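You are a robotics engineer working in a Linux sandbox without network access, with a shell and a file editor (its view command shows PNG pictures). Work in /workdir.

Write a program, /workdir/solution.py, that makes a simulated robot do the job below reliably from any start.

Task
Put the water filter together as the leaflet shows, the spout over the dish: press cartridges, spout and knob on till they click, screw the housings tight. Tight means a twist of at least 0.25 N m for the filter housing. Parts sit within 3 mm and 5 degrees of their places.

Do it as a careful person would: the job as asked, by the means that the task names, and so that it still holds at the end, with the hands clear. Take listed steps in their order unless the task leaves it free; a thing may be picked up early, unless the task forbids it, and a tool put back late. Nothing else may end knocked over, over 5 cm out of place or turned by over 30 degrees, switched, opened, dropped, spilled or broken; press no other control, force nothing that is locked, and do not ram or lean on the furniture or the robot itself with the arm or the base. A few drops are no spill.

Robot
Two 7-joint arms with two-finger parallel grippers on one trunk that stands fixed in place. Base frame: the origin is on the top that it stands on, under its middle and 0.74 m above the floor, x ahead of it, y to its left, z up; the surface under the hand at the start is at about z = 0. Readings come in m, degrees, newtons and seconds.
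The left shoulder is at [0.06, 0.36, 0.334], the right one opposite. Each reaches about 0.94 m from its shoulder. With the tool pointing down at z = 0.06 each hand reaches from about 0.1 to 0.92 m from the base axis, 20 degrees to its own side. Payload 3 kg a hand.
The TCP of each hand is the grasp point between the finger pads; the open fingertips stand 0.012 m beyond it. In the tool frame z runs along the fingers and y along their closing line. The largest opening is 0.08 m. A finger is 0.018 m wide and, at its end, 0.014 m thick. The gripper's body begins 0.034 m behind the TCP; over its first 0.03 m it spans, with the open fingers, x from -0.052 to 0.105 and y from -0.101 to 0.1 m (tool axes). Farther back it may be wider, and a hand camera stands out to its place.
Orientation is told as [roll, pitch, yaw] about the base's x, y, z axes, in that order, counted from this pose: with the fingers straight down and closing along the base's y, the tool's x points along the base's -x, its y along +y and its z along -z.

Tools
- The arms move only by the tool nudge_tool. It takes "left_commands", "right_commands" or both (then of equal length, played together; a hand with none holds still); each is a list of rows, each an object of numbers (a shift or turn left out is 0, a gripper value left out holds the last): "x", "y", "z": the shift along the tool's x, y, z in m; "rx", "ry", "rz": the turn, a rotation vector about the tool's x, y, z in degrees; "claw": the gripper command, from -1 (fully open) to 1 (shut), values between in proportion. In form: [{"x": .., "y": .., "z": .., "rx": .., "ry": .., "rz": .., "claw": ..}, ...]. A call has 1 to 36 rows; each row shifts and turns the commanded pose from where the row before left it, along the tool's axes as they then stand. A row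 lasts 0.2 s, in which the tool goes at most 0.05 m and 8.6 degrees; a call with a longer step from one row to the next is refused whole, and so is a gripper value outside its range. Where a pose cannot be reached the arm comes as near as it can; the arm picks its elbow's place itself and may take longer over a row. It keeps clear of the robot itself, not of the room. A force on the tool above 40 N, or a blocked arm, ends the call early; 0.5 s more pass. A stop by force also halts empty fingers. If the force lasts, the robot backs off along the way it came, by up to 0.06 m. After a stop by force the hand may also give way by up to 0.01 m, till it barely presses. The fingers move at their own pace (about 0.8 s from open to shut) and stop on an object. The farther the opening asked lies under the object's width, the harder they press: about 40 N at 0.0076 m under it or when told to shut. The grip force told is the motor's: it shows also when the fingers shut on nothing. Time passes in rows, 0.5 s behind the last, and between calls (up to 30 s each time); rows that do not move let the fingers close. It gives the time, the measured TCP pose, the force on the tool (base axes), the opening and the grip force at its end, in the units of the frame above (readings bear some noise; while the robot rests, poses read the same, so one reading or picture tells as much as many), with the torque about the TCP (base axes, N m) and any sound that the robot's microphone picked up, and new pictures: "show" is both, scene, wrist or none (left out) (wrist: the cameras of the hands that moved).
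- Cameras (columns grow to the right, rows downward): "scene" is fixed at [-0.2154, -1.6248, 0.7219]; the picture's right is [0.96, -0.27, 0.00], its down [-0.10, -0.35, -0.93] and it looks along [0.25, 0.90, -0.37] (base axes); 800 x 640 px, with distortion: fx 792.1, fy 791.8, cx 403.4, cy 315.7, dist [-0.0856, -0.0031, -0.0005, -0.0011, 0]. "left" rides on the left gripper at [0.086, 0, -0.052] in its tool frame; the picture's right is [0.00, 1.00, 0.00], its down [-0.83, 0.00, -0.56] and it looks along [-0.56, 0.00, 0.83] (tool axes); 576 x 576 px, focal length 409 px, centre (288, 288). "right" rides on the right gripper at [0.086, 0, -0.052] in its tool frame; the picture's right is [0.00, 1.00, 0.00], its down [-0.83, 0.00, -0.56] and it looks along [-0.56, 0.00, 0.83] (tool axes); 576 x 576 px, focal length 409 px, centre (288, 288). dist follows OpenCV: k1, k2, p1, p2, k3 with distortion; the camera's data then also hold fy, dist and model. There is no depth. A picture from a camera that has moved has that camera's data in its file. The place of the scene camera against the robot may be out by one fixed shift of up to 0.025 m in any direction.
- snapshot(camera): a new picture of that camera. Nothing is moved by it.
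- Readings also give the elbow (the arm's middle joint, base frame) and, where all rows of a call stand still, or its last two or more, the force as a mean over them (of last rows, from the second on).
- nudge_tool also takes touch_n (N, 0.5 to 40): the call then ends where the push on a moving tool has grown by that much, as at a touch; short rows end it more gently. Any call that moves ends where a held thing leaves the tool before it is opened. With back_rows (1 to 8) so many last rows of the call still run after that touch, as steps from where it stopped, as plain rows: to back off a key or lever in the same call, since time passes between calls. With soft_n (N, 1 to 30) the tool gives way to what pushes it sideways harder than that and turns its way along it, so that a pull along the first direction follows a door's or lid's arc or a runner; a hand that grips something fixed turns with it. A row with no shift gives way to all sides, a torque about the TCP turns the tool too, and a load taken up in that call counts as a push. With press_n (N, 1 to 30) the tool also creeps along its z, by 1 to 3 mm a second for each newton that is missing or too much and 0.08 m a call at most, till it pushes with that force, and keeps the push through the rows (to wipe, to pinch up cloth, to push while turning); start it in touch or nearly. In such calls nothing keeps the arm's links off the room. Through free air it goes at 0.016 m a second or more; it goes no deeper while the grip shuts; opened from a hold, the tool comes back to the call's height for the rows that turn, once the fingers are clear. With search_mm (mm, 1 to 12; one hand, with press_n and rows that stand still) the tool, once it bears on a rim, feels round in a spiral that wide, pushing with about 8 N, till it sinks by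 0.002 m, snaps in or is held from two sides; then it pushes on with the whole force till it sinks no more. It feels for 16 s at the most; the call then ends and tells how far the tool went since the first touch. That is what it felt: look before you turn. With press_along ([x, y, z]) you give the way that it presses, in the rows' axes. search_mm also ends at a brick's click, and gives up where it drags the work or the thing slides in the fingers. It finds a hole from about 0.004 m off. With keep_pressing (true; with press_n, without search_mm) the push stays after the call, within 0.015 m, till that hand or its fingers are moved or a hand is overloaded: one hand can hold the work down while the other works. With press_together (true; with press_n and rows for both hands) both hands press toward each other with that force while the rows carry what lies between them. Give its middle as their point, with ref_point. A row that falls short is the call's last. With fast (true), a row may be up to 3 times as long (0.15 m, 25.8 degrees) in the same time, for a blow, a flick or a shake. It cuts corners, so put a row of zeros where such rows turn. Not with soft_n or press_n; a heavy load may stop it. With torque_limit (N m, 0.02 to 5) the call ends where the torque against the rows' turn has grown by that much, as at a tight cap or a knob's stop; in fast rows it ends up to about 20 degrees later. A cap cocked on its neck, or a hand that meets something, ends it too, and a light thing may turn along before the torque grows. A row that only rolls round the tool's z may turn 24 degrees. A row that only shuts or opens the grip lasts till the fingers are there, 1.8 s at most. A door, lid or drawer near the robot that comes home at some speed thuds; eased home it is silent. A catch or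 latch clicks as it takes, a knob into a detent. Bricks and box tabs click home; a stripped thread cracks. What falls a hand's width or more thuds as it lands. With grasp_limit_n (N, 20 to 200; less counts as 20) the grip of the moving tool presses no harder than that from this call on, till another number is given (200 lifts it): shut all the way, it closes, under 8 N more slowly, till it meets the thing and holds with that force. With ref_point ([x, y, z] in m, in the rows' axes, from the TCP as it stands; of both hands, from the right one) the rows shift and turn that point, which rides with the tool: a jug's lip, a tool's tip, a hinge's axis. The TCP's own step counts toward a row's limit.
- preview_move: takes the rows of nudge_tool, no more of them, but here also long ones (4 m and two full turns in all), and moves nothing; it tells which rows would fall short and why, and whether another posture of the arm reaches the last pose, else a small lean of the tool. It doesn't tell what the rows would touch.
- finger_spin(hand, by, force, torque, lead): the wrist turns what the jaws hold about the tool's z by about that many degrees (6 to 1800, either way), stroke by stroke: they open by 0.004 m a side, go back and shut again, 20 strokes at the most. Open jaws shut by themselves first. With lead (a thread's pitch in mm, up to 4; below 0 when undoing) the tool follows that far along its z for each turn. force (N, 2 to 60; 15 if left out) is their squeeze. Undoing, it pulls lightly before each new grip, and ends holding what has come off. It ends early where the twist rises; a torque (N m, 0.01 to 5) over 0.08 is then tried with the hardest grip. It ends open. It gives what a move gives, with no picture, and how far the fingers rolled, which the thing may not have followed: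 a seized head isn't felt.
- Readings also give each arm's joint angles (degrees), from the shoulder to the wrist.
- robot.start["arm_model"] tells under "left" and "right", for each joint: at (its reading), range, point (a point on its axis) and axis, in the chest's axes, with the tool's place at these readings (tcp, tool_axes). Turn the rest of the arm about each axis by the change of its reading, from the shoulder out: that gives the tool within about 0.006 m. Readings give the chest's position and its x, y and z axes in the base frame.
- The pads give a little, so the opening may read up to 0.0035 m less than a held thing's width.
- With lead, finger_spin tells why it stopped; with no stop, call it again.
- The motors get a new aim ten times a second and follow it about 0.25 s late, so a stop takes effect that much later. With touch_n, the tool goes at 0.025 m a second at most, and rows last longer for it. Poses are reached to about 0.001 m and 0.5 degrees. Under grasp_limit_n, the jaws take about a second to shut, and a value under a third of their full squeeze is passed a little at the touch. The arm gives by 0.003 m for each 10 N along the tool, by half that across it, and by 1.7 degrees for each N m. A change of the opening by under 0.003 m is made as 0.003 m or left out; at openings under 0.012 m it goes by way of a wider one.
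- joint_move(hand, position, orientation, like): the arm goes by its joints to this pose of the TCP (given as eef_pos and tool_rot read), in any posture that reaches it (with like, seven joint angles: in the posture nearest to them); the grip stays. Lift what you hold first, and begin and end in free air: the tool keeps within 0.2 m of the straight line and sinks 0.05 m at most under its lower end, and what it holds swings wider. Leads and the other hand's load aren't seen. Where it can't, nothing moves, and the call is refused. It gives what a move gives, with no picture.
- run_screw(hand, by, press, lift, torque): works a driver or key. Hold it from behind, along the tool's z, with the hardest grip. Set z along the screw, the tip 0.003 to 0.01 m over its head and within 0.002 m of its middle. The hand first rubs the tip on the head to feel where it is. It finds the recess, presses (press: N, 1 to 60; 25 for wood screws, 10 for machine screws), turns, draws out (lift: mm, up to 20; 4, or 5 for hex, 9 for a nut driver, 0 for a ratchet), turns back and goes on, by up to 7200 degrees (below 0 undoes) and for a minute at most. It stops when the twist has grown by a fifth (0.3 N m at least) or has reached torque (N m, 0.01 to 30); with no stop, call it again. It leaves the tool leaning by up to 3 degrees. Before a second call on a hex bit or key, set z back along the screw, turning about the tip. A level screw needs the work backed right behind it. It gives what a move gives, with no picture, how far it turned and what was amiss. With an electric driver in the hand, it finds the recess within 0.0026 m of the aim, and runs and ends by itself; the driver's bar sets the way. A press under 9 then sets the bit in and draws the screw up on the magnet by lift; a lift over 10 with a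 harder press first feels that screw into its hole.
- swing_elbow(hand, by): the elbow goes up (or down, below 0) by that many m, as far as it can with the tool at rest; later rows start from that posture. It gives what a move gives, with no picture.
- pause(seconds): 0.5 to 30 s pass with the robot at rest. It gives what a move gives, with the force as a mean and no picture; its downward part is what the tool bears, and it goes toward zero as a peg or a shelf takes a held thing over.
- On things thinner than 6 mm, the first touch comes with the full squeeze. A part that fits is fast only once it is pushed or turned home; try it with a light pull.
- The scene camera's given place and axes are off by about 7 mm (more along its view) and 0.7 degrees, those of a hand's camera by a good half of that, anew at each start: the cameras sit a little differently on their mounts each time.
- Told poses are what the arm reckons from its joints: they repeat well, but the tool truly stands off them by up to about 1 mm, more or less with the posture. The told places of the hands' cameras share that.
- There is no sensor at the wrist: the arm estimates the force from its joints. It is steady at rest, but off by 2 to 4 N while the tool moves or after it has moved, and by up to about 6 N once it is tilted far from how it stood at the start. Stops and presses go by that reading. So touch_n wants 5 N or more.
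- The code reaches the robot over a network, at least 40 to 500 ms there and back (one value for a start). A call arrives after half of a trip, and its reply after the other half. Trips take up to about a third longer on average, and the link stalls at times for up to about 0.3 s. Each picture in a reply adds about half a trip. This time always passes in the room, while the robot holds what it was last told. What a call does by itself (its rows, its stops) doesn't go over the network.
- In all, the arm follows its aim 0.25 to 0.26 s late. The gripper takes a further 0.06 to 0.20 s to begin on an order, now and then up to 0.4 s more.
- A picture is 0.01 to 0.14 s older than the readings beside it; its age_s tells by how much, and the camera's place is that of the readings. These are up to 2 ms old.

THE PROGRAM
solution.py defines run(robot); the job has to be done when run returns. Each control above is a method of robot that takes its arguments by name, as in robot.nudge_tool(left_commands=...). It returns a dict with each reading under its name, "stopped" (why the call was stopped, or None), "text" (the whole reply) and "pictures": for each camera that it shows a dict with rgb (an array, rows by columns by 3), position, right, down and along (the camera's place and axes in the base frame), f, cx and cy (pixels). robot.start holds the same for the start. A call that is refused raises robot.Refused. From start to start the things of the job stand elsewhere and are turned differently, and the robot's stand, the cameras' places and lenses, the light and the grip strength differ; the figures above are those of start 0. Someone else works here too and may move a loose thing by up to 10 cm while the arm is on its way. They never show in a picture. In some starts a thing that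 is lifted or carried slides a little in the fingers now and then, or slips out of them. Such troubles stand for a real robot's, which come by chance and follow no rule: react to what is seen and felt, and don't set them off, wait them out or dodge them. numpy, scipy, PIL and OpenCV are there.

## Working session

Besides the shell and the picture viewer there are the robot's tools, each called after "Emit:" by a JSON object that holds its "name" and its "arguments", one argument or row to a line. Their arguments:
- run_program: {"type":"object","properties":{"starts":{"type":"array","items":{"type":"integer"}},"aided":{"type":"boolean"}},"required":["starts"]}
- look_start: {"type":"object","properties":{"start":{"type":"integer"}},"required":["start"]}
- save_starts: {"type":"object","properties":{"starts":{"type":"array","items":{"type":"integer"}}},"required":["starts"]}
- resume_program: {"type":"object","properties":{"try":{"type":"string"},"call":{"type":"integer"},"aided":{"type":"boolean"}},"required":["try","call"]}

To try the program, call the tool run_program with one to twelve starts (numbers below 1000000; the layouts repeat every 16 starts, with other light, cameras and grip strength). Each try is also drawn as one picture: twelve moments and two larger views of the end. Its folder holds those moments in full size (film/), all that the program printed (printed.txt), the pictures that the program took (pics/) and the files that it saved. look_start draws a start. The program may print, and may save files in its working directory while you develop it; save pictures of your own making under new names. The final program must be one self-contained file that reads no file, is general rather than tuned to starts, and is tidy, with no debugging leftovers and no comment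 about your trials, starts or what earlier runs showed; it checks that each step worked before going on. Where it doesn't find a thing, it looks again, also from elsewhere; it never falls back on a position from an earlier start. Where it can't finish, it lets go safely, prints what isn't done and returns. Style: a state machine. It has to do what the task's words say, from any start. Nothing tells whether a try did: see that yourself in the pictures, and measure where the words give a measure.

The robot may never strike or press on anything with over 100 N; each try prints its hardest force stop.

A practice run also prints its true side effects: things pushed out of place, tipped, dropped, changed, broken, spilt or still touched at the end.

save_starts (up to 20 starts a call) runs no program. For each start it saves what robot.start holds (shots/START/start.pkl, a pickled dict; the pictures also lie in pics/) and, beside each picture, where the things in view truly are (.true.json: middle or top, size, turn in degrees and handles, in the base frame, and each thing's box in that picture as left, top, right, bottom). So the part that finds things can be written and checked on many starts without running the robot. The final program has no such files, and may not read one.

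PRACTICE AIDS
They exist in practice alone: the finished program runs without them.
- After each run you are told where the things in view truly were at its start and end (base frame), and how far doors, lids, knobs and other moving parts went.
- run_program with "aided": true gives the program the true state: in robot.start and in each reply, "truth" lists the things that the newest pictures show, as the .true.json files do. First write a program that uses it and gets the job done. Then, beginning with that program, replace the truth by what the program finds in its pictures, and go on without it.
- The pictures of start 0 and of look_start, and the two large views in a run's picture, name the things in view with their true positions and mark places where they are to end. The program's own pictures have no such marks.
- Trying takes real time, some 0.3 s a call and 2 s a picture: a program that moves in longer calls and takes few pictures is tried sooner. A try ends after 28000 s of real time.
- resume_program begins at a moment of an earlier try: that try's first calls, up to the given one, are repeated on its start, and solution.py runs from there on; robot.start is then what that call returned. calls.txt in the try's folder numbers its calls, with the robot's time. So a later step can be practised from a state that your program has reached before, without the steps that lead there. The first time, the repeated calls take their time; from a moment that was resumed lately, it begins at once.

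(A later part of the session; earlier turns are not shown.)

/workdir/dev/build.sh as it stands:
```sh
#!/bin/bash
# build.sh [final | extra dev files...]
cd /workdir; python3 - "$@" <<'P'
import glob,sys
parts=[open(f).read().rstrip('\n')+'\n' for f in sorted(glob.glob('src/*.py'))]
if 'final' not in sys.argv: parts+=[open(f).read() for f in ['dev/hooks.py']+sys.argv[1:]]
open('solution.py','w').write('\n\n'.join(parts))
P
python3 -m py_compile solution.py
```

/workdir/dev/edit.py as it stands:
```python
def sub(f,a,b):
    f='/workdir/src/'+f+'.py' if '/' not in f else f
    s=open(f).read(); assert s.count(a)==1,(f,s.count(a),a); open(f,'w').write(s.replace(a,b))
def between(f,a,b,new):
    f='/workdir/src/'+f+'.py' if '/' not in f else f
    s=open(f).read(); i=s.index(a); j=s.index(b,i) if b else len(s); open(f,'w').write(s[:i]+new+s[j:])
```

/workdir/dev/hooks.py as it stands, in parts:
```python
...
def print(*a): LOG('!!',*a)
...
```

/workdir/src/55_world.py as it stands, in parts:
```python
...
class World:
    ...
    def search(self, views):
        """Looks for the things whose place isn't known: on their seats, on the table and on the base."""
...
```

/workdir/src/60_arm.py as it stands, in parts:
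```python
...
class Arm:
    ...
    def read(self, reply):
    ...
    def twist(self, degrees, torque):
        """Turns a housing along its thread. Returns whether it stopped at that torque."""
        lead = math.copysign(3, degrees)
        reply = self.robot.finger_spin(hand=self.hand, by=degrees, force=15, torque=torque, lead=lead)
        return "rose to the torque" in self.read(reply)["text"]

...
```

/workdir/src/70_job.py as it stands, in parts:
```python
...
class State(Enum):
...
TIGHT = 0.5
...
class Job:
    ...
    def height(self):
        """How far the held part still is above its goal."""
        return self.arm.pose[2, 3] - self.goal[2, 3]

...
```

```bash
cd /workdir; bash dev/lg.sh 034_start117 -a | cut -c1-190 | grep -v seatfit | sed -n '/doesn.t screw/,$p' | head -50; grep -n "finger_spin" runs/034_start117/calls.txt | head; cat dev/lg.sh; sed -n 1,200p dev/hooks.py
```

```text
!! Setback: the housing doesn't screw down
   (v98 in screw)
RECOVER
   feel off (-0.1 -0.2 0.7)
LOOK_AGAIN
PLAN 1436s right housing at [0.417 0.1   0.094] grip z92 tilt 0 -> seat
   v102 appro d(0.2 0.2 -0.0) turn 0 sup 0.83 truth-fit (0.5 -0.2 1.0)
   width 0.0551
   stopped: the twist at the wrist rose to the torque asked for
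   screwed (1100, 0.5) True h -8.3 ['fingers rolled: 925.0']
PLAN 1523s left dish at [ 0.136 -0.074  0.01 ] grip z24 tilt 20 -> seat
   v104 appro d(1.1 0.4 -0.0) turn 0 sup 0.66 truth-fit (0.4 0.8 -0.0)
   width 0.0541
   v105 fit dish d(0.4 0.1 -0.4) rot[ 0 -2  0] sup 0.65 truth-fit (-0.0 -0.2 -3.1)
   v105 fit dish d(-2.3 -0.1 1.3) rot[ 1 -1 -1] sup 0.89 truth-fit (-0.3 0.6 -0.6)
   feel off (0.7 -0.2 2.5)
   v106 check d(0.9 0.0 0.0) turn 0 sup 0.84 truth-fit (0.5 1.2 0.0)
PLAN 1570s left spout at [ 0.229 -0.092  0.008] grip z105 tilt 70 -> up
   v107 appro d(1.5 -0.4 0.0) turn 0 sup 0.74 truth-fit (0.3 -0.1 0.7)
   width 0.0072
   v108 fit spout d(-3.2 -0.7 -4.4) rot[0 5 0] sup 0.71 truth-fit (-1.0 0.8 -4.6)
   feel off (-0.0 0.2 11.1)
   v109 check d(-8.4 1.9 -0.0) turn 0 sup 0.80 truth-fit (0.6 0.3 -0.2)
PLAN 1606s left spout at [ 0.215 -0.091  0.075] grip z125 tilt 0 -> seat
   v110 appro d(-0.5 0.2 0.0) turn 0 sup 0.70 truth-fit (1.1 0.1 -0.2)
   width 0.0084
   v111 fit spout d(0.8 0.3 -2.9) rot[0 0 0] sup 0.62 truth-fit (0.0 -0.4 -2.6)
   feel off (0.1 -0.5 5.9)
   press 15  h 3.9 
   press 22  h 3.9 
   heard: snap
   press 30  h 2.4 
PLAN 1657s left knob at [0.523 0.042 0.013] grip z19 tilt 20 -> up
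   v115 appro d(0.4 0.0 0.0) turn 0 sup 0.90 truth-fit (-0.2 0.9 -0.0)
   width 0.0283
   v116 fit knob d(-1.1 0.4 -0.4) rot[ 0 -1  0] sup 0.64 truth-fit (-1.1 -0.0 -0.3)
   feel off (-0.2 0.1 5.9)
   v117 check d(-1.2 0.1 0.0) turn 0 sup 0.97 truth-fit (-0.8 0.2 -0.0)
PLAN 1690s right knob at [0.249 0.09  0.013] grip z19 tilt 10 -> seat
   v118 appro d(-0.9 -0.8 0.0) turn 0 sup 1.00 truth-fit (0.1 1.0 -0.0)
   width 0.0281
   v119 fit knob d(-0.2 0.3 -0.4) rot[ 0 -1  0] sup 0.78 truth-fit (0.4 -0.8 -0.2)
   feel off (-0.7 1.1 8.7)
   heard: snap
   press 15  h -0.0 
LEAVE
END clock 1776 real 1922
445:445 966.1 s finger_spin
509:509 1165.9 s finger_spin
557:557 1332.6 s finger_spin
558:558 1399.6 s finger_spin
583:583 1520.2 s finger_spin
#!/bin/bash
# lg.sh run : compact log; only the plans that had something odd
python3 - "$@" <<'P'
import sys,glob,re
full='-a' in sys.argv
for a in sys.argv[1:]:
  if a=='-a': continue
  for d in (glob.glob(f'/workdir/runs/{a}') or sorted(glob.glob(f'/workdir/runs/{a}*'))):
    t=open(d+'/log.txt').read(); blocks=re.split(r'\n(?=PLAN|NO PLAN|END)',t); print('==',d.split('/')[-1],len(blocks)-2,'plans',blocks[-1].strip()[:40])
    for b in blocks:
        odd='!!' in b or 'REVIEW' in b or 'Traceback' in b or 'limit' in b or 'blocked' in b or 'push' in b[:20] or 'search' in b or 'heard: th' in b or 'missing [\'' in b
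        odd=odd or any(float(x)<0.4 for x in re.findall(r'(?<!base) sup ([\d.]+)',b)) or any(max(map(abs,map(float,x.split()[:2])))>2.6 for x in re.findall(r'truth-fit \(([^)]*)\)',b))
        if odd or full: print('\n'.join(l[:190] for l in b.strip().split('\n') if full or not re.match(r'\s+(width|hop err|press \d+  h|heard: snap|stopped: the twist|stopped: .*it sank)|RECOVER',l)))
P
# ---- development hooks ----
import pickle, time, traceback, builtins
_log=open('log.txt','w'); _J={'n':0,'clock':0,'calls':0,'truth':None,'state':''}
def LOG(*a): _log.write(' '.join(str(x) for x in a)+'\n'); _log.flush()
def mm(v): return '('+' '.join('%.1f'%x for x in np.ravel(v)*1000)+')'
np.set_printoptions(suppress=True)
MOST_SETBACKS=20
def print(*a): LOG('!!',*a)
_read=Arm.read
def read(self,reply):
    _J['clock']=reply.get('clock',0); t=reply.get('text','')
    if reply.get('stopped') and 'as much as was asked' not in reply['stopped']: LOG('   stopped:',reply['stopped'][:160])
    if 'heard' in t: LOG('   '+t[t.index('heard'):].split('\n')[0][:80])
    _J['last']=reply
    return _read(self,reply)
Arm.read=read
def look(self):
    r=self.robot.snapshot(camera=self.hand); p=r['pictures'][self.hand]; v=View(p,self.camera,self.pose,self.width); v.n=_J['n']=_J['n']+1
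    job=_J['job']; T=r.get('truth'); _J['truth']=T['things'] if isinstance(T,dict) else T
    pickle.dump(dict(pic={**p,'rgb':cv2.imencode('.png',np.asarray(p['rgb'],np.uint8))[1]},hand=self.hand,tool=self.pose,width=self.width,error=self.camera.error,state=_J['state'],
        things=[t.pose for t in job.world.things],seats=[None if t.seat is None else job.world.seats.index(t.seat) for t in job.world.things],hold=job.hold,place=job.place,
        part=job.plan and job.world.things.index(job.plan.part),truth=_J['truth'],arms=[(a.pose,a.posture) for a in job.arms]),open('view%03d.pkl'%v.n,'wb'))
    return v
Arm.look=look
_fit=fit
def fit(shape,pose,views,solids,freedom,frame=None,search=0.006):
    out,sup=_fit(shape,pose,views,solids,freedom,frame,search)
    if _J['state']=='align':
        F=np.eye(4) if frame is None else frame; c=lambda P: carry(P,shape.middle[None])[0]; tr=''
        if _J['truth'] and shape is not BASE:
            t=min(_J['truth'],key=lambda t: length(np.array(t['centre'])-c(out))); tr='truth-fit '+mm(np.array(t['centre'])-c(out))
        if shape is not BASE or sup<0.6 or length(c(out)-c(pose))>0.0008: LOG('   v%s fit %s d%s rot%s sup %.2f'%(views[0].n if views else '-',shape.name[:5],mm((c(out)-c(pose))@F[:3,:3]),np.degrees(Rotation.from_matrix(F[:3,:3].T@out[:3,:3]@pose[:3,:3].T@F[:3,:3]).as_rotvec()).round().astype(int),sup),tr)
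    return out,sup
def _wrap(cls,name,after):
    f=getattr(cls,name)
    def g(self,*a,**k):
        r=f(self,*a,**k); after(self,r,*a,**k); return r
    setattr(cls,name,g)
_wrap(Arm,'feel',lambda s,r,pose,*a,**k: LOG('   feel off',mm(origin(s.pose)-origin(pose))) if _J['state']!='approach' and not (_J['state'] in('fit','set_down') and pose[2,3]-_J['job'].goal[2,3]>0.015) or r>0.002 else None)
_wrap(Arm,'press',lambda s,r,f,**k: LOG('   press',f,k or '','h %.1f'%(1000*_J['job'].height()),_J['last']['text'].partition('since the first')[2].split('\n')[0] if k else ''))
_wrap(Arm,"grip",lambda s,r,w,*a: LOG('   width %.4f'%s.width) if w==0 else None)
_wrap(Arm,'hop',lambda s,r,q: LOG('   hop err' if np.abs(s.posture-q).max()<0.1 else '!! hop off',np.degrees(np.abs(s.posture-q)).max().round()))
_hop=Arm.hop
def _h(s,q):
    try: _hop(s,q)
    except s.robot.Refused: LOG('   hop refused',s.hand,np.degrees(s.posture).round(),np.degrees(q).round(),origin(s.pose).round(2),origin(s.chain.tool(q)).round(2)); raise
Arm.hop=_h
_wrap(World,'orient',lambda s,r,p,v: LOG('   orient %s %.2f'%(p.shape.name[:5],r)) if p.shape not in(RING,SPOUT) and r<1 and (len(v)==1 or abs(r)<1) else None)
_wrap(Arm,'twist',lambda s,r,*a: LOG('   screwed',a,r,'h %.1f'%(1000*_J['job'].height()),[l for l in _J['last']['text'].split('\n') if 'roll' in l or 'twist' in l][:1]))
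def _settled(s,r,thing,pose,views,state='check'):
    if _J['state']!=state: return
    c=lambda P: carry(P,thing.shape.middle[None])[0]; tr=''
    if _J['truth']: tr='truth-fit '+mm(min((np.array(t['centre'])-c(r[0]) for t in _J['truth']),key=length))
    LOG('   v%d %s d%s turn %.0f sup %.2f'%(views[0].n,state[:5],mm(c(r[0])-c(pose)),np.degrees(np.arccos(np.clip(r[0][:3,2]@pose[:3,2],-1,1))),r[1]),tr)
def _seatfit(s,r,thing,pose,views,freedom=None,**k):
    if freedom is ON_A_SEAT and (_J['state'] in('check','review') or r[1]>0.35 and thing.shape is not SPOUT or r[1]>0.45):
        LOG('   v%d seatfit %s %s d%s turn %.1f s %.2f'%(views[0].n if views else 0,_J['state'],thing.shape.name[:5],mm(origin(r[0])-origin(pose)),np.degrees(length(turn_between(pose,r[0]))),r[1]))
_wrap(World,'fit',_seatfit)
_wrap(World,'settle',_settled); _wrap(World,'refit',lambda *a: _settled(*a,'approach'))
def _plan(s,p):
    if p is None: return LOG('NO PLAN')
    d='%s %s at %s'%(p.arm.hand,p.part.shape.name,p.part.middle.round(3))
    if isinstance(p,Tamp): LOG('PLAN %.0fs tamp'%_J['clock'],d)
    elif isinstance(p,Push): LOG('PLAN %.0fs push'%_J['clock'],d,p.offset.round(3),p.tool[:3,2].round(2))
    else: LOG('PLAN %.0fs'%_J['clock'],d,'grip z%.0f tilt %.0f'%(p.grip.tool[2,3]*1000,math.degrees(math.acos(np.clip(-p.grip.tool[2,2],-1,1)))),'-> seat' if p.target.seat else '-> up' if upright(p.target.places[0]) else '-> lie')
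_wrap(Planner,'next_plan',_plan)
def _surveyed(s,r):
    LOG('SURVEYED',[x.shape.name[:5] for x in s.world.seats[3:6]],'missing',[t.shape.name for t in s.world.things if t.pose is None],'base',None if s.world.base.pose is None else mm(origin(s.world.base.pose)),[mm(origin(a.camera.error)) for a in s.arms])
_wrap(Job,'survey',_surveyed)
def _sb(s,r,trouble,state):
    if not isinstance(trouble,(str,Halt,s.robot.Refused)): LOG(traceback.format_exc()); builtins.print('ERROR',repr(trouble))
    if s.arm and _J['state']!='check': LOG('   (v%d in %s)'%(s.arm.look().n,_J['state']))
_wrap(Job,'setback',_sb)
def in_reach(self,poses,*onward):
    marks=np.unique(np.linspace(0,len(poses)-1,24).round().astype(int)); P=np.array([*poses[marks],*onward])
    t=self.robot.preview_move(**{f"{self.hand}_commands":self.rows(P)})['text']
    if 'every row is in reach' in t: return True
    _J['pv']=_J.get('pv',0)+1; pickle.dump((self.hand,self.posture,P,t),open('preview%d.pkl'%_J['pv'],'wb'))
    LOG('   preview',_J['pv'],'of',len(P),t[:230].replace('\n',' ')); return False
Arm.in_reach=in_reach
for _s in State:
    if _s is not State.END:
        def _mk(name,f):
            def g(self):
                _J['state']=name
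                if name in('recover','look_again','leave','survey'): LOG(name.upper())
                return f(self)
            return g
        setattr(Job,_s.name.lower(),_mk(_s.name.lower(),getattr(Job,_s.name.lower())))
def run(robot):
    _J['job']=job=Job(robot); t=time.time(); pickle.dump({k:v for k,v in robot.start.items() if k!='pictures'},open('start.pkl','wb'))
    try: job.run()
    except Exception: LOG(traceback.format_exc()); builtins.print('CRASH',traceback.format_exc()[-300:])
    builtins.print('setbacks',job.setbacks,'open',len(job.world.open_seats()))
    LOG('END clock %.0f real %.0f'%(_J['clock'],time.time()-t))
```

```bash
cd /workdir; python3 - <<'E'
import glob,re
rows=[]
for f in sorted(glob.glob('runs/03[0-9]*/log.txt')):
    L=open(f).read().split('\n')
    for i,l in enumerate(L):
        m=re.search(r'screwed \(1100.*? (True|False) h (\S+) .*rolled: (\S+?)\'',l)
        if m:
            p=[x for x in L[i-4:i] if 'feel off' in x]
            h0=float(p[-1].split()[-1].strip(')'))-2 if p else 0
            rows.append((round(h0-float(m[2]),1),float(m[3]),h0,m[1],f[5:16]))
rows.sort()
print(len(rows)); print(rows[:14]); print(rows[-6:]); print(sorted(r[1] for r in rows))
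E
grep -n -A3 "^557\|^556\|^558" runs/034_start117/calls.txt | cut -c1-200 | head; ls runs/034_start117 | grep -v view | head -20
```

```text
107
[(-1.2, 907.0, -0.10000000000000009, 'True', '033_start71'), (2.0, 31.0, 7.800000000000001, 'False', '030_start13'), (4.3, 950.0, 8.0, 'True', '034_start11'), (5.3, 897.0, 7.300000000000001, 'True', '033_start74'), (5.4, 222.0, 8.6, 'True', '031_start41'), (5.9, 892.0, 8.2, 'True', '033_start52'), (6.0, 888.0, 8.2, 'True', '031_start38'), (6.0, 902.0, 8.3, 'True', '031_start41'), (6.0, 903.0, 8.1, 'True', '032_start58'), (6.2, 955.0, 8.6, 'False', '031_start41'), (6.4, 906.0, 8.2, 'True', '031_start14'), (6.5, 915.0, 8.2, 'True', '033_start68'), (6.6, 861.0, 8.1, 'True', '034_start10'), (6.6, 891.0, 8.1, 'True', '030_start15')]
[(9.2, 890.0, 7.699999999999999, 'True', '032_start51'), (9.4, 888.0, 8.1, 'True', '032_start60'), (9.4, 903.0, 7.699999999999999, 'True', '032_start58'), (9.5, 911.0, 7.5, 'True', '030_start15'), (9.5, 912.0, 7.6, 'True', '032_start59'), (9.9, 893.0, 7.9, 'True', '030_start13')]
[31.0, 222.0, 861.0, 861.0, 870.0, 871.0, 871.0, 871.0, 879.0, 882.0, 882.0, 888.0, 888.0, 888.0, 888.0, 889.0, 889.0, 889.0, 889.0, 889.0, 889.0, 890.0, 890.0, 890.0, 891.0, 891.0, 892.0, 893.0, 893.0, 894.0, 894.0, 894.0, 895.0, 895.0, 895.0, 896.0, 896.0, 896.0, 897.0, 898.0, 898.0, 898.0, 898.0, 899.0, 899.0, 899.0, 900.0, 900.0, 900.0, 900.0, 901.0, 901.0, 902.0, 902.0, 902.0, 902.0, 902.0, 903.0, 903.0, 903.0, 904.0, 904.0, 904.0, 904.0, 905.0, 906.0, 906.0, 906.0, 907.0, 907.0, 907.0, 907.0, 908.0, 908.0, 909.0, 909.0, 910.0, 910.0, 911.0, 911.0, 912.0, 912.0, 912.0, 913.0, 913.0, 913.0, 914.0, 914.0, 914.0, 915.0, 915.0, 915.0, 915.0, 915.0, 916.0, 918.0, 922.0, 925.0, 925.0, 928.0, 929.0, 937.0, 937.0, 939.0, 950.0, 950.0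, 955.0]
556:556 1258.7 s nudge_tool
557:557 1332.6 s finger_spin
558:558 1399.6 s finger_spin
559-559 1399.8 s snapshot
560-560 1401.1 s nudge_tool
561-561 1404.2 s nudge_tool
calls.txt
film
film.png
log.txt
pics
printed.txt
solution.py
start.pkl
```

```bash
cd /workdir; cat > /tmp/e.py <<'E'
import sys; sys.path.insert(0,'/workdir/dev')
from edit import sub
sub('60_arm','''        """Turns a housing along its thread. Returns whether it stopped at that torque."""
        lead = math.copysign(3, degrees)
        reply = self.robot.finger_spin(hand=self.hand, by=degrees, force=15, torque=torque, lead=lead)
        return "rose to the torque" in self.read(reply)["text"]
''','''        """Turns a housing along its thread. Returns how far, and whether it stopped at that torque."""
        lead = math.copysign(3, degrees)
        text = self.read(self.robot.finger_spin(hand=self.hand, by=degrees, force=15, torque=torque, lead=lead))["text"]
        return float(text.partition("fingers rolled:")[2].split()[0]), "rose to the torque" in text
''')
sub('70_job','''        arm, start = self.arm, self.height()
        tight = any(arm.twist(1100, TIGHT) for _ in range(3))
        if tight and start - self.height() > 0.005:
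            return State.RELEASE
''','''        arm, start, turned, tight = self.arm, self.height(), 0, False
        for _ in range(3):
            if not tight:
                more, tight = arm.twist(1100, TIGHT)
                turned += more
        if tight and turned > LEAST_TURN and start - self.height() > 0.003:
            return State.RELEASE
''')
sub('70_job','''TIGHT = 0.5
''','''TIGHT, LEAST_TURN = 0.5, 720
''')
E
python3 /tmp/e.py; bash dev/build.sh; awk 'length>120' src/*.py; grep -rh "rolled" runs/03*/log.txt | grep -v "fingers rolled: -\?[0-9.]*'" | head -3
```

```text
(no output)
```

Emit:
{"name": "run_program", "arguments": {
  "starts": [80,81,82,83,84,86,87,88,89,90,91,92],
  "aided": true
}}

```text
start 80: the program ran to its end; ended at 2126 s after 908 calls; force stops 1, the hardest at 40 N; side effects: none; picture: runs/035_start80/film.png
truly, at the start (base frame, m): seal ring middle [0.104, -0.149, 0.004], turned -34.0 degrees; seal ring middle [0.191, -0.5, 0.004], turned -36.0 degrees; seal ring middle [0.212, -0.297, 0.004], turned -8.0 degrees; drip dish middle [0.302, -0.499, 0.01], turned -41.0 degrees; sediment cartridge middle [0.461, 0.128, 0.017], turned -101.0 degrees; carbon cartridge middle [0.325, 0.126, 0.017], turned 12.0 degrees; filter housing middle [0.142, 0.055, 0.028], turned -158.0 degrees; mineral cartridge middle [0.327, 0.322, 0.017], turned 171.0 degrees; filter housing middle [0.504, 0.273, 0.028], turned -45.0 degrees; spout middle [0.419, -0.09, 0.075], turned -102.0 degrees; tap knob middle [0.267, -0.135, 0.013], turned 117.0 degrees; leaflet middle [0.619, -0.11, 0.133], turned -90.0 degrees; spout rest middle [0.35, -0.4, 0.014], turned -90.0 degrees
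truly, at the end (base frame, m): seal ring middle [0.368, -0.065, 0.034], turned 155.0 degrees; seal ring middle [0.368, 0.019, 0.034], turned -48.0 degrees; seal ring middle [0.368, -0.15, 0.034], turned -55.0 degrees; drip dish middle [0.339, -0.222, 0.032], turned -85.0 degrees; filter housing middle [0.368, -0.15, 0.087], turned -135.0 degrees; filter housing middle [0.368, 0.02, 0.087], turned 119.0 degrees; filter housing middle [0.368, -0.065, 0.087], turned -139.0 degrees; spout middle [0.421, -0.254, 0.028], turned -129.0 degrees; tap knob middle [0.267, -0.135, 0.013], turned 117.0 degrees; tea basket middle [0.25, 0.8, 0.031], turned -90.0 degrees
setbacks 13 open 2

start 81: the program ran to its end; ended at 1541 s after 705 calls; force stops 2, the hardest at 40 N; side effects: none; picture: runs/035_start81/film.png
truly, at the start (base frame, m): seal ring middle [0.292, 0.124, 0.004], turned 83.0 degrees; seal ring middle [0.121, 0.112, 0.004], turned 1.0 degrees; seal ring middle [0.157, 0.012, 0.004], turned -34.0 degrees; drip dish middle [0.188, -0.243, 0.01], turned -17.0 degrees; sediment cartridge middle [0.362, 0.441, 0.017], turned -44.0 degrees; filter housing middle [0.54, 0.433, 0.028], turned 37.0 degrees; carbon cartridge middle [0.532, 0.186, 0.017], turned 49.0 degrees; filter housing middle [0.231, 0.337, 0.028], turned -122.0 degrees; mineral cartridge middle [0.513, 0.118, 0.017], turned -173.0 degrees; filter housing middle [0.407, 0.317, 0.028], turned 147.0 degrees; spout middle [0.441, -0.259, 0.016], turned 103.0 degrees; tap knob middle [0.274, 0.018, 0.013], turned 118.0 degrees; leaflet middle [0.669, 0.04, 0.133], turned -90.0 degrees
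truly, at the end (base frame, m): seal ring middle [0.418, 0.085, 0.034], turned 83.0 degrees; seal ring middle [0.418, 0.17, 0.034], turned -2.0 degrees; seal ring middle [0.418, 0.001, 0.034], turned -69.0 degrees; drip dish middle [0.389, -0.073, 0.032], turned -76.0 degrees; filter housing middle [0.418, 0.0, 0.087], turned -134.0 degrees; filter housing middle [0.418, 0.17, 0.087], turned 163.0 degrees; filter housing middle [0.418, 0.085, 0.087], turned -76.0 degrees; spout middle [0.467, -0.076, 0.105], turned 81.0 degrees; tap knob middle [0.43, -0.128, 0.043], turned 12.0 degrees
setbacks 7 open 0

start 82: the program ran to its end; ended at 1474 s after 636 calls; force stops 0; side effects: none; picture: runs/035_start82/film.png
truly, at the start (base frame, m): seal ring middle [0.295, 0.059, 0.004], turned -179.0 degrees; seal ring middle [0.207, 0.16, 0.004], turned -176.0 degrees; seal ring middle [0.285, -0.042, 0.004], turned 69.0 degrees; drip dish middle [0.227, -0.223, 0.01], turned 39.0 degrees; sediment cartridge middle [0.393, 0.419, 0.017], turned -68.0 degrees; filter housing middle [0.344, 0.264, 0.028], turned 43.0 degrees; carbon cartridge middle [0.492, 0.195, 0.017], turned 86.0 degrees; filter housing middle [0.192, 0.27, 0.028], turned 107.0 degrees; mineral cartridge middle [0.499, 0.04, 0.017], turned 158.0 degrees; filter housing middle [0.596, 0.344, 0.028], turned 89.0 degrees; spout middle [0.36, -0.396, 0.009], turned 144.0 degrees; tap knob middle [0.594, -0.237, 0.013], turned -81.0 degrees; leaflet middle [0.659, 0.042, 0.133], turned -88.0 degrees; spout rest middle [0.406, -0.293, 0.014], turned -91.0 degrees
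truly, at the end (base frame, m): seal ring middle [0.418, 0.086, 0.034], turned -178.0 degrees; seal ring middle [0.418, 0.17, 0.034], turned -178.0 degrees; seal ring middle [0.417, -0.001, 0.034], turned 68.0 degrees; drip dish middle [0.39, -0.072, 0.032], turned -109.0 degrees; filter housing middle [0.418, 0.0, 0.087], turned -121.0 degrees; filter housing middle [0.418, 0.17, 0.087], turned -156.0 degrees; filter housing middle [0.418, 0.085, 0.087], turned -42.0 degrees; spout middle [0.421, -0.072, 0.105], turned -90.0 degrees; tap knob middle [0.43, -0.128, 0.043], turned -21.0 degrees
setbacks 4 open 0

start 83: the program ran to its end; ended at 1627 s after 829 calls; force stops 0; side effects: none; picture: runs/035_start83/film.png
truly, at the start (base frame, m): seal ring middle [0.505, -0.182, 0.004], turned 110.0 degrees; seal ring middle [0.128, 0.105, 0.004], turned -111.0 degrees; seal ring middle [0.181, -0.097, 0.004], turned -127.0 degrees; drip dish middle [0.297, -0.396, 0.01], turned -145.0 degrees; sediment cartridge middle [0.161, -0.001, 0.017], turned -155.0 degrees; filter housing middle [0.34, 0.287, 0.028], turned 91.0 degrees; carbon cartridge middle [0.299, 0.125, 0.017], turned -32.0 degrees; filter housing middle [0.439, 0.203, 0.028], turned -131.0 degrees; mineral cartridge middle [0.31, -0.03, 0.017], turned -127.0 degrees; filter housing middle [0.217, 0.304, 0.028], turned 61.0 degrees; spout middle [0.301, -0.184, 0.009], turned 98.0 degrees; tap knob middle [0.103, -0.225, 0.013], turned -44.0 degrees; spout rest middle [0.4, -0.35, 0.014], turned -90.0 degrees; leaflet middle [0.674, -0.083, 0.133], turned -91.0 degrees
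truly, at the end (base frame, m): seal ring middle [0.417, -0.099, 0.034], turned 110.0 degrees; seal ring middle [0.417, 0.07, 0.034], turned -112.0 degrees; seal ring middle [0.418, -0.015, 0.034], turned -128.0 degrees; drip dish middle [0.297, -0.396, 0.01], turned -145.0 degrees; filter housing middle [0.418, 0.07, 0.087], turned -151.0 degrees; carbon cartridge middle [0.419, -0.016, 0.073], turned 60.0 degrees; filter housing middle [0.71, 0.21, 0.028], turned 147.0 degrees; mineral cartridge middle [0.418, -0.1, 0.073], turned -158.0 degrees; filter housing middle [0.381, 0.273, 0.028], turned 150.0 degrees; spout middle [0.301, -0.184, 0.009], turned 98.0 degrees; tap knob middle [0.103, -0.225, 0.013], turned -44.0 degrees
setbacks 21 open 5

start 84: the program ran to its end; ended at 1310 s after 593 calls; force stops 0; side effects: none; picture: runs/035_start84/film.png
truly, at the start (base frame, m): seal ring middle [0.455, 0.068, 0.004], turned 106.0 degrees; seal ring middle [0.185, 0.001, 0.004], turned -14.0 degrees; seal ring middle [0.076, -0.098, 0.004], turned -83.0 degrees; drip dish middle [0.197, -0.262, 0.01], turned -144.0 degrees; sediment cartridge middle [0.055, 0.145, 0.017], turned 159.0 degrees; filter housing middle [0.509, 0.282, 0.028], turned -11.0 degrees; carbon cartridge middle [0.368, 0.273, 0.017], turned 86.0 degrees; filter housing middle [0.242, 0.378, 0.028], turned -42.0 degrees; mineral cartridge middle [0.215, 0.109, 0.017], turned -16.0 degrees; filter housing middle [0.254, 0.257, 0.028], turned 151.0 degrees; spout middle [0.071, -0.201, 0.009], turned -19.0 degrees; tap knob middle [0.259, -0.062, 0.013], turned 118.0 degrees; leaflet middle [0.621, -0.026, 0.133], turned -88.0 degrees; spout rest middle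 [0.35, -0.3, 0.014], turned -90.0 degrees
truly, at the end (base frame, m): seal ring middle [0.368, 0.034, 0.034], turned 110.0 degrees; seal ring middle [0.368, -0.05, 0.034], turned -17.0 degrees; seal ring middle [0.368, 0.12, 0.034], turned -90.0 degrees; drip dish middle [0.338, -0.121, 0.032], turned 98.0 degrees; filter housing middle [0.368, 0.12, 0.087], turned 107.0 degrees; filter housing middle [0.368, -0.05, 0.087], turned 172.0 degrees; filter housing middle [0.368, 0.035, 0.087], turned -137.0 degrees; spout middle [0.371, -0.122, 0.105], turned -91.0 degrees; tap knob middle [0.38, -0.178, 0.043], turned -76.0 degrees
setbacks 0 open 0

start 86: the program ran to its end; ended at 1392 s after 547 calls; force stops 0; side effects: none; picture: runs/035_start86/film.png
truly, at the start (base frame, m): seal ring middle [0.323, -0.049, 0.004], turned 76.0 degrees; seal ring middle [0.514, 0.056, 0.004], turned -74.0 degrees; seal ring middle [0.313, -0.148, 0.004], turned -108.0 degrees; drip dish middle [0.208, -0.142, 0.01], turned 104.0 degrees; sediment cartridge middle [0.282, 0.064, 0.017], turned 86.0 degrees; filter housing middle [0.155, 0.123, 0.027], turned 84.0 degrees; carbon cartridge middle [0.307, 0.316, 0.017], turned -10.0 degrees; filter housing middle [0.145, 0.221, 0.028], turned 31.0 degrees; mineral cartridge middle [0.365, 0.203, 0.017], turned 17.0 degrees; filter housing middle [0.514, 0.202, 0.028], turned -5.0 degrees; spout middle [0.52, -0.15, 0.009], turned 99.0 degrees; tap knob middle [0.333, -0.26, 0.013], turned 35.0 degrees; leaflet middle [0.669, -0.06, 0.133], turned -90.0 degrees; spout rest middle [0.4, -0.35, 0.014], turned -90.0 degrees
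truly, at the end (base frame, m): seal ring middle [0.418, -0.015, 0.034], turned 77.0 degrees; seal ring middle [0.417, 0.07, 0.034], turned -73.0 degrees; seal ring middle [0.418, -0.099, 0.034], turned -107.0 degrees; drip dish middle [0.389, -0.171, 0.032], turned 60.0 degrees; filter housing middle [0.418, -0.1, 0.087], turned -132.0 degrees; filter housing middle [0.418, -0.015, 0.087], turned 83.0 degrees; filter housing middle [0.418, 0.07, 0.087], turned 102.0 degrees; spout middle [0.421, -0.172, 0.105], turned -90.0 degrees; tap knob middle [0.43, -0.228, 0.043], turned 152.0 degrees
setbacks 0 open 0

start 87: the program ran to its end; ended at 1622 s after 650 calls; force stops 1, the hardest at 40 N; side effects: none; picture: runs/035_start87/film.png
truly, at the start (base frame, m): seal ring middle [0.508, -0.093, 0.004], turned 140.0 degrees; seal ring middle [0.257, -0.168, 0.004], turned -98.0 degrees; drip dish middle [0.27, -0.415, 0.01], turned -18.0 degrees; sediment cartridge middle [0.34, 0.233, 0.017], turned -30.0 degrees; filter housing middle [0.309, 0.042, 0.028], turned -111.0 degrees; carbon cartridge middle [0.408, 0.355, 0.017], turned -97.0 degrees; filter housing middle [0.279, 0.385, 0.028], turned -48.0 degrees; mineral cartridge middle [0.194, 0.213, 0.017], turned -155.0 degrees; filter housing middle [0.466, 0.187, 0.028], turned 145.0 degrees; spout middle [0.464, -0.286, 0.014], turned 108.0 degrees; tap knob middle [0.33, -0.118, 0.013], turned -88.0 degrees; spout rest middle [0.4, -0.35, 0.014], turned -90.0 degrees; leaflet middle [0.677, 0.007, 0.133], turned -90.0 degrees
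truly, at the end (base frame, m): seal ring middle [0.418, -0.101, 0.034], turned 138.0 degrees; seal ring middle [0.418, -0.014, 0.034], turned -96.0 degrees; seal ring middle [0.419, 0.07, 0.034], turned 80.0 degrees; drip dish middle [0.389, -0.171, 0.032], turned -60.0 degrees; filter housing middle [0.418, -0.015, 0.087], turned -144.0 degrees; filter housing middle [0.418, -0.1, 0.087], turned -171.0 degrees; filter housing middle [0.418, 0.07, 0.087], turned 108.0 degrees; spout middle [0.421, -0.172, 0.105], turned -90.0 degrees; tap knob middle [0.43, -0.228, 0.043], turned 48.0 degrees
setbacks 3 open 0

start 88: the program ran to its end; ended at 1932 s after 850 calls; force stops 0; side effects: none; picture: runs/035_start88/film.png
truly, at the start (base frame, m): seal ring middle [0.5, -0.196, 0.004], turned 17.0 degrees; seal ring middle [0.232, -0.12, 0.004], turned 38.0 degrees; seal ring middle [0.204, -0.015, 0.004], turned 6.0 degrees; drip dish middle [0.109, -0.245, 0.01], turned -4.0 degrees; sediment cartridge middle [0.494, -0.039, 0.017], turned 100.0 degrees; filter housing middle [0.272, 0.125, 0.028], turned 32.0 degrees; carbon cartridge middle [0.484, 0.073, 0.017], turned 11.0 degrees; filter housing middle [0.439, 0.143, 0.028], turned 10.0 degrees; mineral cartridge middle [0.119, 0.143, 0.017], turned 24.0 degrees; filter housing middle [0.409, 0.256, 0.028], turned -81.0 degrees; spout middle [0.392, -0.521, 0.009], turned -150.0 degrees; tap knob middle [0.318, 0.003, 0.013], turned -37.0 degrees; leaflet middle [0.666, -0.103, 0.133], turned -89.0 degrees; spout rest middle [0.324, -0.426, 0.014], turned -114.0 degrees
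truly, at the end (base frame, m): seal ring middle [0.418, -0.15, 0.034], turned 19.0 degrees; seal ring middle [0.418, -0.065, 0.034], turned 40.0 degrees; seal ring middle [0.418, 0.019, 0.034], turned 3.0 degrees; drip dish middle [0.389, -0.222, 0.032], turned 50.0 degrees; filter housing middle [0.418, 0.02, 0.087], turned 148.0 degrees; filter housing middle [0.418, -0.065, 0.087], turned 163.0 degrees; filter housing middle [0.418, -0.15, 0.087], turned 179.0 degrees; spout middle [0.421, -0.222, 0.105], turned -90.0 degrees; tap knob middle [0.43, -0.278, 0.043], turned 53.0 degrees
setbacks 9 open 0

start 89: the program ran to its end; ended at 1433 s after 576 calls; force stops 1, the hardest at 40 N; side effects: none; picture: runs/035_start89/film.png
truly, at the start (base frame, m): seal ring middle [0.5, 0.154, 0.004], turned 32.0 degrees; seal ring middle [0.249, 0.15, 0.004], turned 155.0 degrees; seal ring middle [0.498, -0.078, 0.004], turned 168.0 degrees; drip dish middle [0.302, -0.37, 0.01], turned -4.0 degrees; sediment cartridge middle [0.282, 0.008, 0.017], turned -120.0 degrees; filter housing middle [0.361, 0.161, 0.028], turned -171.0 degrees; carbon cartridge middle [0.326, 0.351, 0.017], turned -114.0 degrees; filter housing middle [0.498, 0.305, 0.028], turned 169.0 degrees; mineral cartridge middle [0.167, 0.103, 0.017], turned 147.0 degrees; filter housing middle [0.189, 0.255, 0.028], turned -108.0 degrees; spout middle [0.512, -0.007, 0.014], turned 77.0 degrees; tap knob middle [0.44, -0.448, 0.013], turned 105.0 degrees; leaflet middle [0.669, -0.06, 0.133], turned -90.0 degrees
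truly, at the end (base frame, m): seal ring middle [0.418, 0.07, 0.034], turned 27.0 degrees; seal ring middle [0.419, -0.015, 0.034], turned 155.0 degrees; seal ring middle [0.418, -0.1, 0.034], turned 170.0 degrees; drip dish middle [0.389, -0.173, 0.032], turned -109.0 degrees; filter housing middle [0.418, 0.07, 0.087], turned 106.0 degrees; filter housing middle [0.418, -0.015, 0.087], turned -122.0 degrees; filter housing middle [0.418, -0.1, 0.087], turned 97.0 degrees; spout middle [0.421, -0.172, 0.105], turned -90.0 degrees; tap knob middle [0.43, -0.228, 0.043], turned 60.0 degrees; tea basket middle [0.3, 0.85, 0.031], turned -90.0 degrees
setbacks 2 open 0

start 90: the program ran to its end; ended at 1581 s after 618 calls; force stops 1, the hardest at 40 N; side effects: none; picture: runs/035_start90/film.png
truly, at the start (base frame, m): seal ring middle [0.198, 0.112, 0.004], turned -96.0 degrees; seal ring middle [0.202, 0.021, 0.004], turned 180.0 degrees; drip dish middle [0.496, -0.134, 0.01], turned 124.0 degrees; sediment cartridge middle [0.201, 0.349, 0.017], turned -107.0 degrees; filter housing middle [0.256, 0.212, 0.028], turned 7.0 degrees; carbon cartridge middle [0.337, 0.308, 0.017], turned -100.0 degrees; filter housing middle [0.517, 0.233, 0.028], turned 94.0 degrees; mineral cartridge middle [0.303, 0.064, 0.017], turned -55.0 degrees; filter housing middle [0.097, 0.181, 0.028], turned 5.0 degrees; spout middle [0.219, -0.106, 0.009], turned 49.0 degrees; tap knob middle [0.508, 0.025, 0.013], turned 164.0 degrees; leaflet middle [0.669, -0.005, 0.133], turned -91.0 degrees; spout rest middle [0.4, -0.25, 0.014], turned -90.0 degrees
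truly, at the end (base frame, m): seal ring middle [0.418, 0.086, 0.034], turned -96.0 degrees; seal ring middle [0.417, 0.17, 0.034], turned -15.0 degrees; seal ring middle [0.417, 0.0, 0.034], turned 178.0 degrees; drip dish middle [0.39, -0.072, 0.032], turned 154.0 degrees; filter housing middle [0.418, 0.0, 0.087], turned 125.0 degrees; filter housing middle [0.418, 0.17, 0.087], turned -180.0 degrees; filter housing middle [0.418, 0.085, 0.087], turned -139.0 degrees; spout middle [0.421, -0.072, 0.105], turned -89.0 degrees; tap knob middle [0.43, -0.128, 0.043], turned 149.0 degrees
setbacks 1 open 0

start 91: the program ran to its end; ended at 1711 s after 682 calls; force stops 0; side effects: none; picture: runs/035_start91/film.png
truly, at the start (base frame, m): seal ring middle [0.248, 0.044, 0.004], turned -7.0 degrees; seal ring middle [0.182, -0.059, 0.004], turned -52.0 degrees; seal ring middle [0.306, -0.1, 0.004], turned 95.0 degrees; drip dish middle [0.306, -0.302, 0.01], turned -94.0 degrees; sediment cartridge middle [0.327, -0.006, 0.017], turned -86.0 degrees; filter housing middle [0.308, 0.165, 0.028], turned -172.0 degrees; carbon cartridge middle [0.512, 0.242, 0.017], turned -63.0 degrees; filter housing middle [0.329, 0.31, 0.028], turned -142.0 degrees; mineral cartridge middle [0.331, 0.079, 0.043], turned 179.0 degrees; filter housing middle [0.155, 0.129, 0.028], turned -106.0 degrees; spout middle [0.18, -0.17, 0.009], turned -154.0 degrees; tap knob middle [0.524, -0.107, 0.013], turned 123.0 degrees; leaflet middle [0.663, -0.108, 0.133], turned -88.0 degrees; spout rest middle [0.4, -0.35, 0.014], turned -90.0 degrees
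truly, at the end (base frame, m): seal ring middle [0.417, 0.07, 0.034], turned -1.0 degrees; seal ring middle [0.418, -0.016, 0.034], turned -50.0 degrees; seal ring middle [0.417, -0.1, 0.034], turned 93.0 degrees; drip dish middle [0.389, -0.172, 0.032], turned 9.0 degrees; filter housing middle [0.418, -0.1, 0.087], turned -129.0 degrees; filter housing middle [0.418, -0.015, 0.087], turned -117.0 degrees; filter housing middle [0.418, 0.07, 0.087], turned 165.0 degrees; spout middle [0.421, -0.172, 0.105], turned -90.0 degrees; tap knob middle [0.43, -0.228, 0.043], turned -119.0 degrees
setbacks 5 open 0

start 92: the program ran to its end; ended at 1265 s after 552 calls; force stops 1, the hardest at 40 N; side effects: none; picture: runs/035_start92/film.png
truly, at the start (base frame, m): seal ring middle [0.293, -0.167, 0.004], turned 147.0 degrees; seal ring middle [0.515, -0.125, 0.004], turned -162.0 degrees; seal ring middle [0.513, -0.265, 0.004], turned 6.0 degrees; drip dish middle [0.195, -0.278, 0.01], turned -122.0 degrees; sediment cartridge middle [0.228, 0.224, 0.017], turned -21.0 degrees; filter housing middle [0.587, 0.253, 0.028], turned -45.0 degrees; carbon cartridge middle [0.195, -0.033, 0.017], turned 178.0 degrees; mineral cartridge middle [0.291, 0.079, 0.017], turned 68.0 degrees; filter housing middle [0.405, 0.241, 0.028], turned -147.0 degrees; spout middle [0.49, -0.133, 0.075], turned 162.0 degrees; tap knob middle [0.188, -0.101, 0.013], turned 96.0 degrees; leaflet middle [0.669, -0.06, 0.133], turned -90.0 degrees; spout rest middle [0.4, -0.35, 0.014], turned -90.0 degrees
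truly, at the end (base frame, m): seal ring middle [0.418, -0.1, 0.034], turned -167.0 degrees; seal ring middle [0.418, 0.069, 0.034], turned -163.0 degrees; seal ring middle [0.418, -0.016, 0.034], turned 6.0 degrees; drip dish middle [0.389, -0.172, 0.032], turned 159.0 degrees; filter housing middle [0.418, -0.015, 0.087], turned 118.0 degrees; filter housing middle [0.418, -0.1, 0.087], turned 171.0 degrees; filter housing middle [0.418, 0.07, 0.087], turned 162.0 degrees; spout middle [0.421, -0.172, 0.105], turned -90.0 degrees; tap knob middle [0.43, -0.228, 0.043], turned 80.0 degrees
setbacks 2 open 0
```

```bash
cd /workdir; bash dev/lg.sh 035_start81 -a | cut -c1-170 | sed -n '/spout at/,$p' | grep -v "seatfit look\|seatfit surv" | head -90
```

```text
PLAN 1274s left spout at [ 0.444 -0.26   0.015] grip z105 tilt 70 -> up
   v101 appro d(-0.3 0.0 -0.0) turn 0 sup 0.58 truth-fit (-2.5 1.4 0.9)
   width 0.0070
   stopped: stopped in row 3 (left hand): the held thing left the tool; the commanded pose is now the measured one
   heard: thud
!! Setback: stopped in row 3 (left hand): the held thing left the tool; the commanded pose is now the measured one
   (v102 in carry)
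RECOVER
   feel off (0.0 0.0 0.0)
LOOK_AGAIN
   hop err 1.0
   hop err 2.0
   hop err 1.0
   hop err 1.0
   hop err 2.0
PLAN 1333s right spout at [ 0.513 -0.467  0.008] grip z90 tilt 80 -> up
   v106 appro d(1.0 5.4 0.0) turn 0 sup 0.48 truth-fit (44.8 -15.8 1.7)
   width 0.0073
   v107 fit spout d(1.6 0.7 -1.0) rot[0 1 0] sup 0.30 truth-fit (47.4 1.1 3.7)
   feel off (-0.6 -0.4 0.7)
   v108 check d(0.3 2.1 -0.0) turn 0 sup 0.54 truth-fit (47.5 -0.2 -0.2)
PLAN 1368s right spout at [ 0.507 -0.388  0.075] grip z125 tilt 0 -> seat
   v109 appro d(-0.6 -2.1 -0.0) turn 0 sup 0.33 truth-fit (48.0 1.9 -0.2)
   width 0.0078
   v110 fit spout d(0.7 0.4 0.2) rot[0 0 0] sup 0.45 truth-fit (47.1 -3.4 1.4)
   feel off (-0.3 0.1 2.5)
   press 15  h 0.5 
   press 22  h 0.2 
   stopped: stopped in row 3 (right hand): the force on the tool passed its limit at 40 N (the readings are from after the stop); the commanded pose is now the measured o
   heard: snap
   press 30  h -2.3 
   v111 seatfit check spout d(1.9 -2.8 4.1) turn 1.5 s 0.31
   v112 seatfit check spout d(1.1 0.4 -0.6) turn 4.0 s 0.43
PLAN 1417s right knob at [0.274 0.018 0.013] grip z19 tilt 10 -> seat
   v114 appro d(0.2 0.8 0.0) turn 0 sup 0.71 truth-fit (0.3 -0.6 -0.0)
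   width 0.0280
   stopped: stopped in row 7 (right hand): the held thing left the tool; the commanded pose is now the measured one
!! Setback: stopped in row 7 (right hand): the held thing left the tool; the commanded pose is now the measured one
   (v115 in grasp)
RECOVER
   feel off (0.0 0.1 0.3)
LOOK_AGAIN
PLAN 1457s right knob at [0.267 0.034 0.013] grip z19 tilt 10 -> seat
   v119 appro d(-0.6 -0.4 -0.0) turn 0 sup 0.99 truth-fit (0.8 0.6 -0.0)
   width 0.0286
   stopped: stopped in row 34 (right hand): the force on the tool passed its limit at 40 N (the readings are from after the stop); the commanded pose is now the measured 
!! Setback: stopped in row 34 (right hand): the force on the tool passed its limit at 40 N (the readings are from after the stop); the commanded pose is now the measured 
   (v120 in carry)
RECOVER
   feel off (-0.1 0.6 0.2)
   v121 fit knob d(0.5 -0.1 7.0) rot[0 1 0] sup 0.89 truth-fit (-0.4 -0.4 -1.0)
   feel off (-0.2 0.1 4.4)
   press 15  h 1.9 
   press 22  h 1.9 
   heard: snap
   press 30  h 0.1 
   v122 seatfit check knob d(0.1 0.6 0.3) turn 0.4 s 0.80
   v123 seatfit review knob d(0.5 0.1 -1.1) turn 0.5 s 0.77
   v123 seatfit review dish d(0.3 -0.6 -0.2) turn 0.1 s 0.84
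   v123 seatfit review spout d(0.3 0.1 -0.6) turn 0.6 s 0.43
LEAVE
END clock 1540 real 1944
```

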